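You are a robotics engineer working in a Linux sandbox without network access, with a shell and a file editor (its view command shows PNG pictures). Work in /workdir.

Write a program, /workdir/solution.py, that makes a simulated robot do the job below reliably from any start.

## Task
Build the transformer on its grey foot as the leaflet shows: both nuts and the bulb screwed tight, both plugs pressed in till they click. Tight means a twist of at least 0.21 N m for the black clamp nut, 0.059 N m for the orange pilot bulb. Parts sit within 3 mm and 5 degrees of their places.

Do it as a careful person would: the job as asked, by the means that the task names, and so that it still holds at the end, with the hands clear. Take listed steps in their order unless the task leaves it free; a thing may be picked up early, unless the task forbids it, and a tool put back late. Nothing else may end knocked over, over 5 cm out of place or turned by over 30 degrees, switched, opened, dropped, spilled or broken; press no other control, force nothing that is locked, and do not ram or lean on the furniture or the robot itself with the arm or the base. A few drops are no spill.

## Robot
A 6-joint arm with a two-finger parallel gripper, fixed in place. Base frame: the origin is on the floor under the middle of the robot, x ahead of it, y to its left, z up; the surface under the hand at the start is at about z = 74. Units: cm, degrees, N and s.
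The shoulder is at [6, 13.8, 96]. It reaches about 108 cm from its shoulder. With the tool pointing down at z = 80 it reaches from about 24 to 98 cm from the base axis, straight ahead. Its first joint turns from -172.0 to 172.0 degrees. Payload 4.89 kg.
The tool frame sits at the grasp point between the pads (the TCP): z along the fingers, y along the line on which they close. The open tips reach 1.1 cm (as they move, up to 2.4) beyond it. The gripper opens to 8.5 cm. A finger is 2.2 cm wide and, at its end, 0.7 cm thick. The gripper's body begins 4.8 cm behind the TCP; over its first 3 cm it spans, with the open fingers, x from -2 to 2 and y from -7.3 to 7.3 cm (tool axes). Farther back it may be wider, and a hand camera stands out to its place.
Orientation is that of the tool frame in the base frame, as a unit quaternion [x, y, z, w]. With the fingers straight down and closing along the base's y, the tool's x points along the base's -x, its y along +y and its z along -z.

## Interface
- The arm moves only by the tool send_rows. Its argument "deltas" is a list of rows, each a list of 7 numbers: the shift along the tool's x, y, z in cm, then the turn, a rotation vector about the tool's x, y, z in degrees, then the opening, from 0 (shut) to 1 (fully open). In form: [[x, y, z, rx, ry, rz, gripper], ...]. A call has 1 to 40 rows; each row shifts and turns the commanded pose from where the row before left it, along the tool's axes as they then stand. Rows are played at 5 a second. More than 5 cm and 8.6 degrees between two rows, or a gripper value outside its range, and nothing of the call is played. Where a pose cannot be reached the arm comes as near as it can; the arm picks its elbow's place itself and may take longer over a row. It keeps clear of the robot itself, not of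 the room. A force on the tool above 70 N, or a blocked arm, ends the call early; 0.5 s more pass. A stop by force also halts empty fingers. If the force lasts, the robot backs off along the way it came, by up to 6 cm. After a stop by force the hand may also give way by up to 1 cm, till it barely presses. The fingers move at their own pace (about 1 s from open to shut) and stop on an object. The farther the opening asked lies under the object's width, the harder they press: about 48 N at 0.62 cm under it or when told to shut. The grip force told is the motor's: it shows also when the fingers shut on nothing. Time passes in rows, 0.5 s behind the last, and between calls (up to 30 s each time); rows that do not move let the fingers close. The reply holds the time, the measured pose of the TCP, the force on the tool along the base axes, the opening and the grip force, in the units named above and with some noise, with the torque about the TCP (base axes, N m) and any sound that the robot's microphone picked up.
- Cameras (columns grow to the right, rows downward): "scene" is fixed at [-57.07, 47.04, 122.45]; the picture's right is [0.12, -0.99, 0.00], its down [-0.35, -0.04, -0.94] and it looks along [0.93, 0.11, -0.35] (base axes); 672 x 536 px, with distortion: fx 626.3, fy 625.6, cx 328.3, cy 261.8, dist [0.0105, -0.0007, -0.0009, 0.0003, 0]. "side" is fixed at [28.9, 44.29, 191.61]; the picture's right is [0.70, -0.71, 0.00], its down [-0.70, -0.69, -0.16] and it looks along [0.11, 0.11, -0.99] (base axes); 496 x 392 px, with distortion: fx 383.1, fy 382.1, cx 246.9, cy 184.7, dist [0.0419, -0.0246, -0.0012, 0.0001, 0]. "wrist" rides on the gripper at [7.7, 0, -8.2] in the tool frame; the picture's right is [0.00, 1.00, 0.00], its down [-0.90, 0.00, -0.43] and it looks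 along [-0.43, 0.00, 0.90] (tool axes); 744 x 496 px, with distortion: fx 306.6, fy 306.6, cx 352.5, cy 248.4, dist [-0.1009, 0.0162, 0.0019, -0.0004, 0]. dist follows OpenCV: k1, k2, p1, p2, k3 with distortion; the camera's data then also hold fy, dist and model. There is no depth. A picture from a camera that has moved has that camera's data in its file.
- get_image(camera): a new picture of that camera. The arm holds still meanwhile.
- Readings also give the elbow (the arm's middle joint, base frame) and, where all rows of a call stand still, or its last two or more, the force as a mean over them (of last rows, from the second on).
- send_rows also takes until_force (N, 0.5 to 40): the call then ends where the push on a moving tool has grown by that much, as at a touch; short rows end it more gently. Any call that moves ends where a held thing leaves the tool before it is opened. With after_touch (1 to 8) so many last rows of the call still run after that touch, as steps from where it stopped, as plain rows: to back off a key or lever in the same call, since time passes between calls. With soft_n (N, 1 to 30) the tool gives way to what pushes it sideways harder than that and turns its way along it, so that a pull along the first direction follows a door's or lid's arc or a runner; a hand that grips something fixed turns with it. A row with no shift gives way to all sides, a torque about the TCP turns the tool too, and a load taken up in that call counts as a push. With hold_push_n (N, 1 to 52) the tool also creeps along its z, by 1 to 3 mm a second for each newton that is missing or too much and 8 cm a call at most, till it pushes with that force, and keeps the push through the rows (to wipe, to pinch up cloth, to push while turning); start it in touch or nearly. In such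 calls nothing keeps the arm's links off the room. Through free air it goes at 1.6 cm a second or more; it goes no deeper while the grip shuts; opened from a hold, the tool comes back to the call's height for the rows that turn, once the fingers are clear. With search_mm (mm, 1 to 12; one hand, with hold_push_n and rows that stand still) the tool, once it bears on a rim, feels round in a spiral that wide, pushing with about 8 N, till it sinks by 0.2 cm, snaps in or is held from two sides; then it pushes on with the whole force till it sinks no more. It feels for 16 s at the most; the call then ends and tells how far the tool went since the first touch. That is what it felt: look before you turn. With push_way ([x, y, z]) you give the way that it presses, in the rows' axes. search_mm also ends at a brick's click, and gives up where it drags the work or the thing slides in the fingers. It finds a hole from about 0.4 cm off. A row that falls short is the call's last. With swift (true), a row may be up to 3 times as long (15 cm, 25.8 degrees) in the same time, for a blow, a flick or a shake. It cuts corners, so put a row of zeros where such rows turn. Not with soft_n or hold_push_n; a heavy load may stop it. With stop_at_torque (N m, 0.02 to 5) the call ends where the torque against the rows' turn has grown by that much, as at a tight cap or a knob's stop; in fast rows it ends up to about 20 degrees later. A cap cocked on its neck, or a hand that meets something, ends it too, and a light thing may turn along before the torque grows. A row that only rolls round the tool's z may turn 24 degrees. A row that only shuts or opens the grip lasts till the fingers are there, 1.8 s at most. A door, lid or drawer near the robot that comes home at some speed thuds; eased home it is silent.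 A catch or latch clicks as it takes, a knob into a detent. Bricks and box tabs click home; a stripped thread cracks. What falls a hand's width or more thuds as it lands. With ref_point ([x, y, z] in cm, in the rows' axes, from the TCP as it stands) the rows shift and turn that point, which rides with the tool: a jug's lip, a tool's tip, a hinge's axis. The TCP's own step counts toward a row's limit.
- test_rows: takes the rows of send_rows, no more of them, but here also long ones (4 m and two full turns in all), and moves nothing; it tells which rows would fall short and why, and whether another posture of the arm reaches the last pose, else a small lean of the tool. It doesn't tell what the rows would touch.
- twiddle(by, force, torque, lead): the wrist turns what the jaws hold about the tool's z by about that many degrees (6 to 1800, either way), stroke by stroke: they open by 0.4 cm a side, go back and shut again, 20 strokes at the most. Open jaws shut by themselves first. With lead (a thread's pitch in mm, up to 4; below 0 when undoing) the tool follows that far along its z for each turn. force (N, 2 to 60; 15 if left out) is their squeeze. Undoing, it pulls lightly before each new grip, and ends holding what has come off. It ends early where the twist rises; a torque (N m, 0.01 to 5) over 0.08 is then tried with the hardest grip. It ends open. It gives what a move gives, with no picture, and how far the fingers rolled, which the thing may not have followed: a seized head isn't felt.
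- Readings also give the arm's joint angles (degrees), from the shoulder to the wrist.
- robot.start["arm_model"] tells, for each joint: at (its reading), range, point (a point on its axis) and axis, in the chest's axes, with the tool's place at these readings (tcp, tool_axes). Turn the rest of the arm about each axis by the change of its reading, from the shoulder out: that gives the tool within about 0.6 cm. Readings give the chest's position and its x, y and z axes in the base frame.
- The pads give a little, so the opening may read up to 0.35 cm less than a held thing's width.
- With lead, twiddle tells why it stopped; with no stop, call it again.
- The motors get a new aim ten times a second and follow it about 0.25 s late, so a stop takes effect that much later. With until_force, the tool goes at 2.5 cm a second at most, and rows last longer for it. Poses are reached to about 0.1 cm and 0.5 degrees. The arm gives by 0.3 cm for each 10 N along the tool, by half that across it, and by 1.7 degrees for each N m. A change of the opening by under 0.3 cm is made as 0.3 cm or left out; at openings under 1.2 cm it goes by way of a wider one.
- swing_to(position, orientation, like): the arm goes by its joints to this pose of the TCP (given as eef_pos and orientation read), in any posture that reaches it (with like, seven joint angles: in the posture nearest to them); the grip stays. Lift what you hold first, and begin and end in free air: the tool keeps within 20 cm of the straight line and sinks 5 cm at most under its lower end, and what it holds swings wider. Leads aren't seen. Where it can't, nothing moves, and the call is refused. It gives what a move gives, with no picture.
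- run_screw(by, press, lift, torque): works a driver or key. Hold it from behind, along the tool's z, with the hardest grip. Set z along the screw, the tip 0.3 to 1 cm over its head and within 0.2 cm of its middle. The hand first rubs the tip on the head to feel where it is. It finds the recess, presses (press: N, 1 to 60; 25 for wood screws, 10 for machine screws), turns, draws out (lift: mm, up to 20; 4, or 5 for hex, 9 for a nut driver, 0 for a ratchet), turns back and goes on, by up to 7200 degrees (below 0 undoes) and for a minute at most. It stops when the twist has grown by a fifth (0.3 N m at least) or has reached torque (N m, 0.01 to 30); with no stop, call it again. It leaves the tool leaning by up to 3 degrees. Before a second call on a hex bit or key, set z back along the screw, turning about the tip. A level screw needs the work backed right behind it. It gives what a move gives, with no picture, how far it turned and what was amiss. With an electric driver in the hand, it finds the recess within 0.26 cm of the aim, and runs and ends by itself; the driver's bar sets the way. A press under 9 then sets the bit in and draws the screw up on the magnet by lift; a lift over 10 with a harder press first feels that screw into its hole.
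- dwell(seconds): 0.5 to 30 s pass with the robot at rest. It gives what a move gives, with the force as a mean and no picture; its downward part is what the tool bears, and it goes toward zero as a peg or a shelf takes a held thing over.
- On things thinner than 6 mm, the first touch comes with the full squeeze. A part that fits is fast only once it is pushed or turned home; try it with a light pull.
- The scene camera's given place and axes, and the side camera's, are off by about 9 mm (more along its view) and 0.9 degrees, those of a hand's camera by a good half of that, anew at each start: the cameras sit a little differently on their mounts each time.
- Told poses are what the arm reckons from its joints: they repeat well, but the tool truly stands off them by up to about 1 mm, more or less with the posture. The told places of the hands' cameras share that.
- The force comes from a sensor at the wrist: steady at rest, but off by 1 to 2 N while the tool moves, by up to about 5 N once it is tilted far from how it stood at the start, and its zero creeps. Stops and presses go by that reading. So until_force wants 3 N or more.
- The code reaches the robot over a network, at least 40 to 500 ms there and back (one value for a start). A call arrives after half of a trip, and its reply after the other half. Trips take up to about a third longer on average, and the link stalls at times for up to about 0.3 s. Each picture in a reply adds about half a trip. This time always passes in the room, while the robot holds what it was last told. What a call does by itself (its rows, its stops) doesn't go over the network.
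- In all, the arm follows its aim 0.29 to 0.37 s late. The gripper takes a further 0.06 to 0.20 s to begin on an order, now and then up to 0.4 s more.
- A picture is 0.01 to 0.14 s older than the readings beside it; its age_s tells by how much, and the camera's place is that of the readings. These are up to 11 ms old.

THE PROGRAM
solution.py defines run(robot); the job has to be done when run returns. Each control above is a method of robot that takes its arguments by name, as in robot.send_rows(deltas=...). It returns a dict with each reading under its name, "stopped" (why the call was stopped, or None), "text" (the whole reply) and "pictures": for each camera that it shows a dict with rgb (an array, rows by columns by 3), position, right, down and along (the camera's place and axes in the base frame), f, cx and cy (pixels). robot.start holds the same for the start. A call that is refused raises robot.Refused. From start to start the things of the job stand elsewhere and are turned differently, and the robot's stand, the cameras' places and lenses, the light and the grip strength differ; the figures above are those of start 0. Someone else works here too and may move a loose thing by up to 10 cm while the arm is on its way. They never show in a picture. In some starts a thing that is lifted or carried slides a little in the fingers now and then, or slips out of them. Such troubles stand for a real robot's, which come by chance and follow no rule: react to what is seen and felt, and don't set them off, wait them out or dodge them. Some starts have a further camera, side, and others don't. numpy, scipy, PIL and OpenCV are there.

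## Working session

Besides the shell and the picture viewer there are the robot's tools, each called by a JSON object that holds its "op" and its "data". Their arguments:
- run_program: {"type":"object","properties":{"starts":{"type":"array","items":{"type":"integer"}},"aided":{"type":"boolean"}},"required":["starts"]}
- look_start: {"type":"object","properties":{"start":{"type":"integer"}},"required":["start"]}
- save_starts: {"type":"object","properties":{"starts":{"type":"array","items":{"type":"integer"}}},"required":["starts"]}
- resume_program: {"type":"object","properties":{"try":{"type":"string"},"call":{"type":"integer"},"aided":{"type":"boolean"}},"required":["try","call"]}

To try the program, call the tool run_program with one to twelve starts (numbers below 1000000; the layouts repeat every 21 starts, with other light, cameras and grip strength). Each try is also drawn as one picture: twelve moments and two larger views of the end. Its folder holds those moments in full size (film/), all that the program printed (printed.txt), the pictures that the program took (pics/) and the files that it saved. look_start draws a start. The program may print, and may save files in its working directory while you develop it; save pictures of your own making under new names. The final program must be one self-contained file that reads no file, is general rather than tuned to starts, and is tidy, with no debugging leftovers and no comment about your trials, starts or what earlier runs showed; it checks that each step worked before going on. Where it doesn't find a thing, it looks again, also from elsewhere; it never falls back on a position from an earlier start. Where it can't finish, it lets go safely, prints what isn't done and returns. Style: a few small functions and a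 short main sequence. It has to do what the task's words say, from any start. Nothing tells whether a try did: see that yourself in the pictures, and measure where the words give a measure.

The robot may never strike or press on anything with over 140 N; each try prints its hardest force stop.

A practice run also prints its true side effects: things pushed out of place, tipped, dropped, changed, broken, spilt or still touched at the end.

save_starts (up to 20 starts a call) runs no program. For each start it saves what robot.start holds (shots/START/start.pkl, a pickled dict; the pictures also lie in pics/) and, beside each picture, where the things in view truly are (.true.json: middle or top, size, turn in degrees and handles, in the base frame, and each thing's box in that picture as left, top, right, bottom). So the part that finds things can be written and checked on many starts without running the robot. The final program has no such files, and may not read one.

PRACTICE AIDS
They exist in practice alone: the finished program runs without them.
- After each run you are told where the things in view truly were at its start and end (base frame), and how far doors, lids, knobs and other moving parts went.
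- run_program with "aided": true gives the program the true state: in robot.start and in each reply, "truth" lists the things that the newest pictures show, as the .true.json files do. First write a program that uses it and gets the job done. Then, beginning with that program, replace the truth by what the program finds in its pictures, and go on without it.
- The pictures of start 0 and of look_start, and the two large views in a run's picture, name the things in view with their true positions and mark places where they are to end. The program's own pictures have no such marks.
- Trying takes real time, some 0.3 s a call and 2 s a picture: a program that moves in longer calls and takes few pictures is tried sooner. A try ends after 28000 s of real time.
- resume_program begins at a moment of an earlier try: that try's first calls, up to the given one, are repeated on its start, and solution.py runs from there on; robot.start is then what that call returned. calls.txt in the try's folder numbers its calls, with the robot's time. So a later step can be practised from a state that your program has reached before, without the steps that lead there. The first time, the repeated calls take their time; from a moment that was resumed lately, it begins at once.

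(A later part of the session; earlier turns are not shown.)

View /workdir/v/ends055.png

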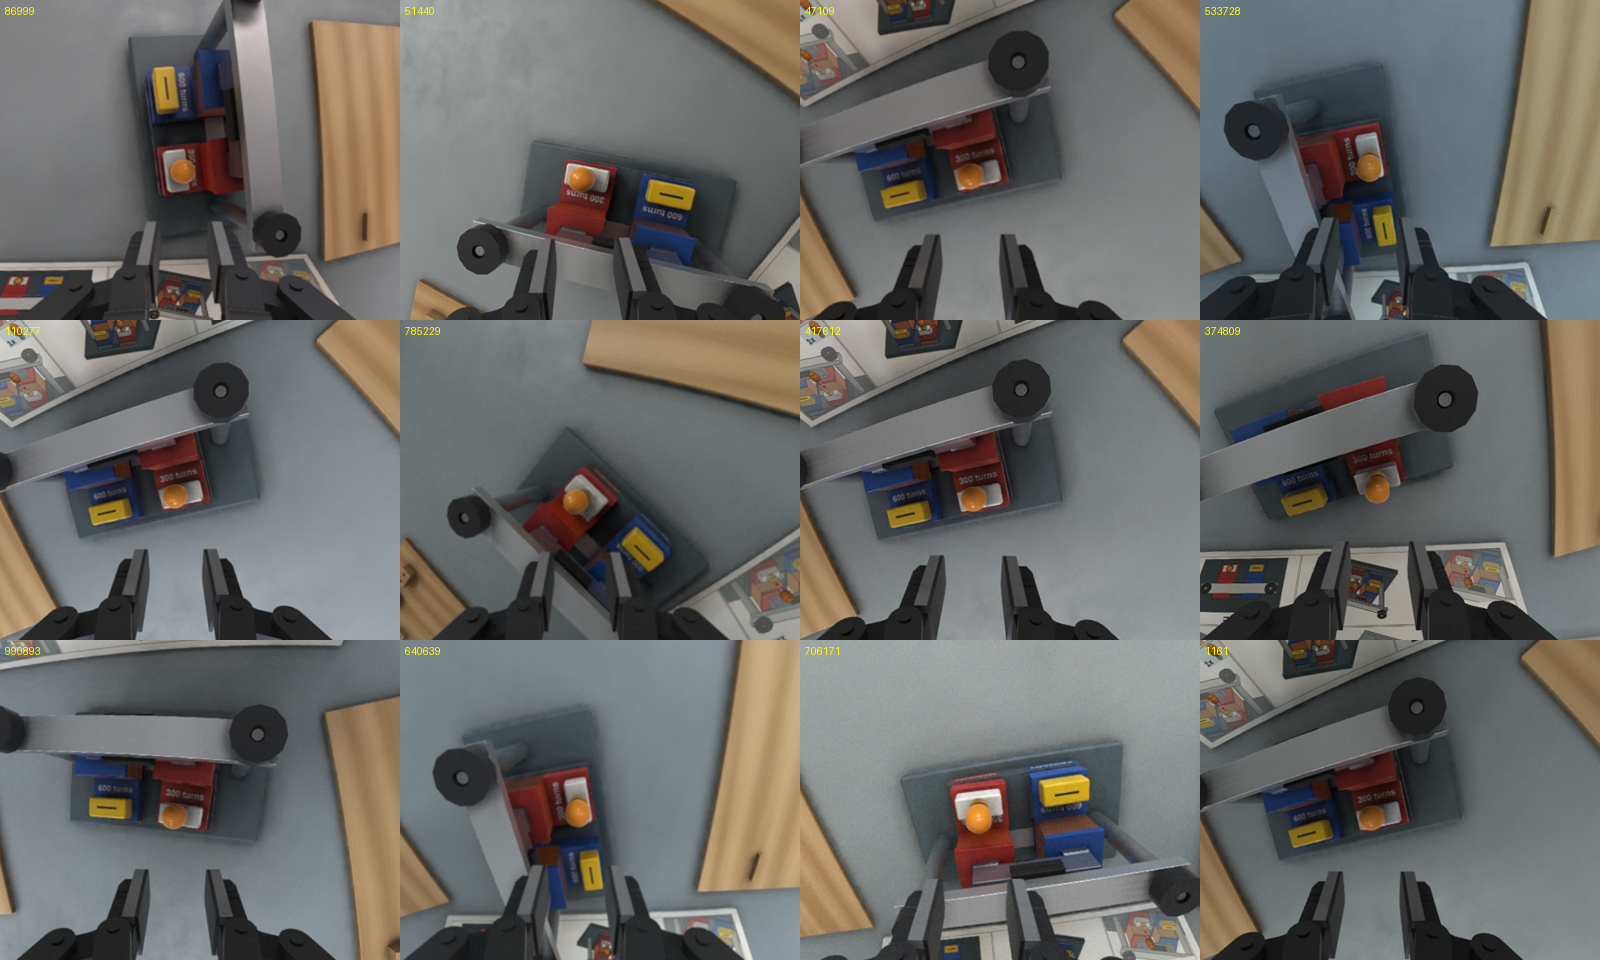

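```bash
cd /workdir && python - <<'EOF'
S=[86999,374809,640639,1161,51440,47109,533728,110277,785229,417612,990893,706171]
for s in S:
    c=[l.split() for l in open(f'runs/055_start{s}/calls.txt')]
    t=[float(x[1]) for x in c]; k=[x[3] for x in c]
    tw=[i for i,x in enumerate(k) if x=='twiddle']; gaps=[(b-a,a,b) for a,b in zip(tw,tw[1:])]; _,a,b=max(gaps)
    pics=[i for i in range(a,b) if k[i]=='get_image']; out=[]
    for p,q in zip(pics,pics[1:]):
        d=[round(t[i]-t[i-1],1) for i in range(p+1,q)]
        if 4<=len(d)<=6 and all(k[i]=='send_rows' for i in range(p+1,q)): out.append((p+2,d))
    print(s,*out[-6:],sep='\n   ')
EOF
grep -l "force" runs/04*/log.txt | head -0; grep -h -B3 -A2 -E "stopped.*(70|force on|above)" runs/04[0-7]*/log.txt | cut -c1-170 | head -40
```

```text
86999
   (432, [1.4, 2.3, 2.3, 2.1, 4.4])
   (440, [1.4, 2.0, 9.5, 3.9, 1.8, 1.7])
   (452, [1.4, 2.1, 4.3, 2.8, 1.9])
   (467, [1.4, 2.4, 1.7, 2.3, 3.4])
   (473, [1.9, 4.3, 0.9, 1.4])
   (478, [1.4, 1.8, 1.3, 1.8])
374809
   (351, [1.8, 2.5, 2.0, 2.8, 4.2])
   (359, [1.8, 2.3, 9.5, 4.2, 2.4, 1.9])
   (371, [1.7, 2.3, 4.6, 5.3, 2.0])
   (386, [1.8, 2.6, 1.7, 2.5, 4.5])
   (392, [2.2, 4.0, 1.2, 1.5])
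   (397, [1.7, 2.3, 1.8, 1.9])
640639
   (368, [1.6, 2.4, 1.6, 2.0, 5.1])
   (376, [1.6, 2.1, 8.5, 4.1, 1.8, 1.8])
   (388, [1.5, 2.1, 4.5, 2.8, 2.1])
   (399, [1.5, 2.0, 2.3, 1.4, 1.8])
   (414, [1.6, 2.4, 1.8, 2.4, 4.1])
   (420, [1.6, 3.8, 1.0, 1.4])
1161
   (347, [1.6, 2.4, 1.7, 2.0, 4.6])
   (355, [1.5, 2.1, 4.3, 1.6, 1.8])
   (366, [1.5, 2.1, 2.5, 2.0])
   (380, [1.6, 2.3, 1.6, 2.4, 4.0])
   (386, [2.0, 4.1, 0.9, 1.4])
   (391, [1.5, 2.2, 1.6, 1.8])
51440
   (366, [1.5, 2.3, 1.8, 1.9, 5.2])
   (374, [1.4, 2.2, 17.5, 1.7, 1.8])
   (385, [1.4, 2.1, 4.3, 1.8])
   (399, [1.5, 2.3, 1.8, 2.3, 3.7])
   (405, [1.5, 3.6, 1.0, 1.3])
   (410, [1.4, 2.0, 1.5, 1.7])
47109
   (313, [1.5, 2.0, 4.4, 1.7])
   (344, [1.4, 2.4, 1.7, 1.9, 4.6])
   (352, [1.4, 2.1, 9.6, 1.3, 1.7])
   (363, [1.4, 2.1, 4.4, 1.7])
   (377, [1.5, 2.3, 1.8, 2.4, 4.0])
   (383, [1.9, 3.9, 0.9, 1.4])
533728
   (341, [1.7, 2.5, 1.9, 2.1, 5.2])
   (349, [1.7, 2.2, 16.0, 4.1, 2.3, 1.9])
   (361, [1.6, 2.3, 4.5, 5.3, 6.3, 1.9])
   (377, [1.7, 2.5, 1.9, 2.6, 4.1])
   (383, [1.7, 3.7, 1.1, 1.5])
   (388, [1.7, 2.1, 2.2, 1.9])
110277
   (351, [1.5, 2.4, 1.8, 2.1, 4.8])
   (357, [2.6, 3.6, 1.0, 1.4])
   (362, [1.6, 2.1, 17.7, 1.8, 1.8])
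   (373, [1.5, 2.1, 4.4, 1.9])
   (387, [1.5, 2.4, 1.9, 2.4, 4.1])
   (393, [1.5, 3.5, 1.0, 1.5])
785229
   (359, [1.5, 2.2, 1.5, 2.0, 5.5])
   (367, [1.4, 1.5, 4.7, 1.3, 1.8])
   (378, [1.4, 2.0, 4.3, 1.7])
   (392, [1.7, 2.3, 1.7, 2.3, 4.2])
   (398, [1.8, 4.0, 0.9, 1.3])
   (403, [1.8, 1.7, 17.3, 2.0, 1.7])
417612
   (350, [1.6, 2.4, 1.8, 2.1, 4.6])
   (358, [1.6, 2.1, 17.6, 1.9, 1.9])
   (369, [1.6, 2.1, 4.5, 1.8])
   (383, [1.5, 2.5, 1.6, 2.5, 4.3])
   (389, [1.5, 3.8, 1.1, 1.4])
   (394, [1.5, 2.0, 1.6, 1.9])
990893
   (376, [1.4, 2.3, 1.7, 2.0, 5.0])
   (384, [1.4, 2.3, 1.4, 1.7])
   (394, [1.4, 2.0, 4.3, 1.8])
   (408, [1.5, 2.3, 1.5, 2.3, 3.5])
   (414, [1.8, 3.7, 0.9, 1.4])
   (419, [1.4, 1.8, 1.4, 1.7])
706171
   (428, [2.3, 3.9, 1.1, 1.5])
   (433, [1.7, 2.3, 1.7, 2.0])
   (443, [1.7, 2.3, 4.5, 1.9])
   (457, [1.8, 2.5, 1.9, 2.5, 3.5])
   (463, [2.3, 3.9, 1.2, 1.5])
   (468, [2.3, 2.3, 1.7, 1.9])
  #343 pic 103 plug
  #344 1023s 3  p=68.22 26.90 86.31 F=0.3 0.4 -0.3 M=-0.04 0.03 -0.03 w=0.0/31  
  #345 1025s 6 until_force=5 p=68.25 26.91 84.32 F=0.7 0.7 0.1 M=-0.08 0.07 0.00 w=0.0/31 stopped in row 6: touch 
  #346 1028s 18  p=68.29 26.91 83.81 F=-0.2 0.5 1.0 M=-0.01 0.07 -0.02 w=0.0/31 stopped in row 9: the force on the tool passed its limit at 70 N (the readings are from af
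  #347 1029s 5  p=68.21 26.95 89.32 F=0.3 0.2 -0.3 M=-0.03 0.04 -0.03 w=0.0/31  
  #348 pic 104 plug
--
  #377 1085s 3  p=73.96 23.19 87.49 F=0.4 0.6 -0.4 M=-0.08 0.09 -0.02 w=0.0/28  
  #378 1087s 6 until_force=5 p=74.01 23.22 85.41 F=0.7 0.1 0.5 M=0.00 0.09 -0.01 w=0.0/29 stopped in row 6: touch 
  #379 1092s 18  p=73.98 23.18 85.40 F=0.1 0.4 0.1 M=-0.05 0.02 -0.02 w=0.0/28  
  #380 1094s 22  p=74.03 23.13 84.82 F=-0.6 0.4 1.5 M=-0.12 0.10 0.00 w=0.0/28 stopped in row 11: the force on the tool passed its limit at 70 N (the readings are from af
  #381 1096s 6  p=74.00 23.27 90.37 F=-0.1 0.1 -0.3 M=0.00 0.00 -0.03 w=0.0/29  
  #382 pic 114 holder
```

```bash
cd /workdir && cmp solution.py v/final_055.py && cmp solution.py runs/055_start1161/solution.py && echo "identical to the tried program"; grep -n -i -E "dbg|truth|pickle|open\(|/workdir|earlier run|layout" solution.py; grep -n -E "^(import|from) " solution.py | tr '\n' ';'; echo; tail -17 solution.py
```

```text
identical to the tried program
6:import bisect;7:import heapq;8:import itertools;9:from contextlib import suppress;10:from dataclasses import dataclass;11:from functools import lru_cache;13:import cv2;14:import numpy as np;15:from scipy import ndimage;16:from scipy.optimize import least_squares;17:from scipy.sparse.csgraph import dijkstra;18:from scipy.spatial import ConvexHull, cKDTree;19:from scipy.spatial.transform import Rotation;


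def run(robot):
    cell = Cell(robot)
    home = cell.arm.pose
    try:
        look_round(cell)
        persist(cell, park, cell.parts[-1], tries=3)
        all(persist(cell, mount, thing) for thing in cell.parts)
        with suppress(Trouble):
            cell.travel(home)
    except Exception as error:
        print(f"Stopped: {error}.")
        with suppress(Trouble):
            recover(cell)
    missing = [part.name for part in cell.parts if not part.built]
    print(f"Not mounted: {', '.join(missing)}." if missing else "The transformer is built.")
```

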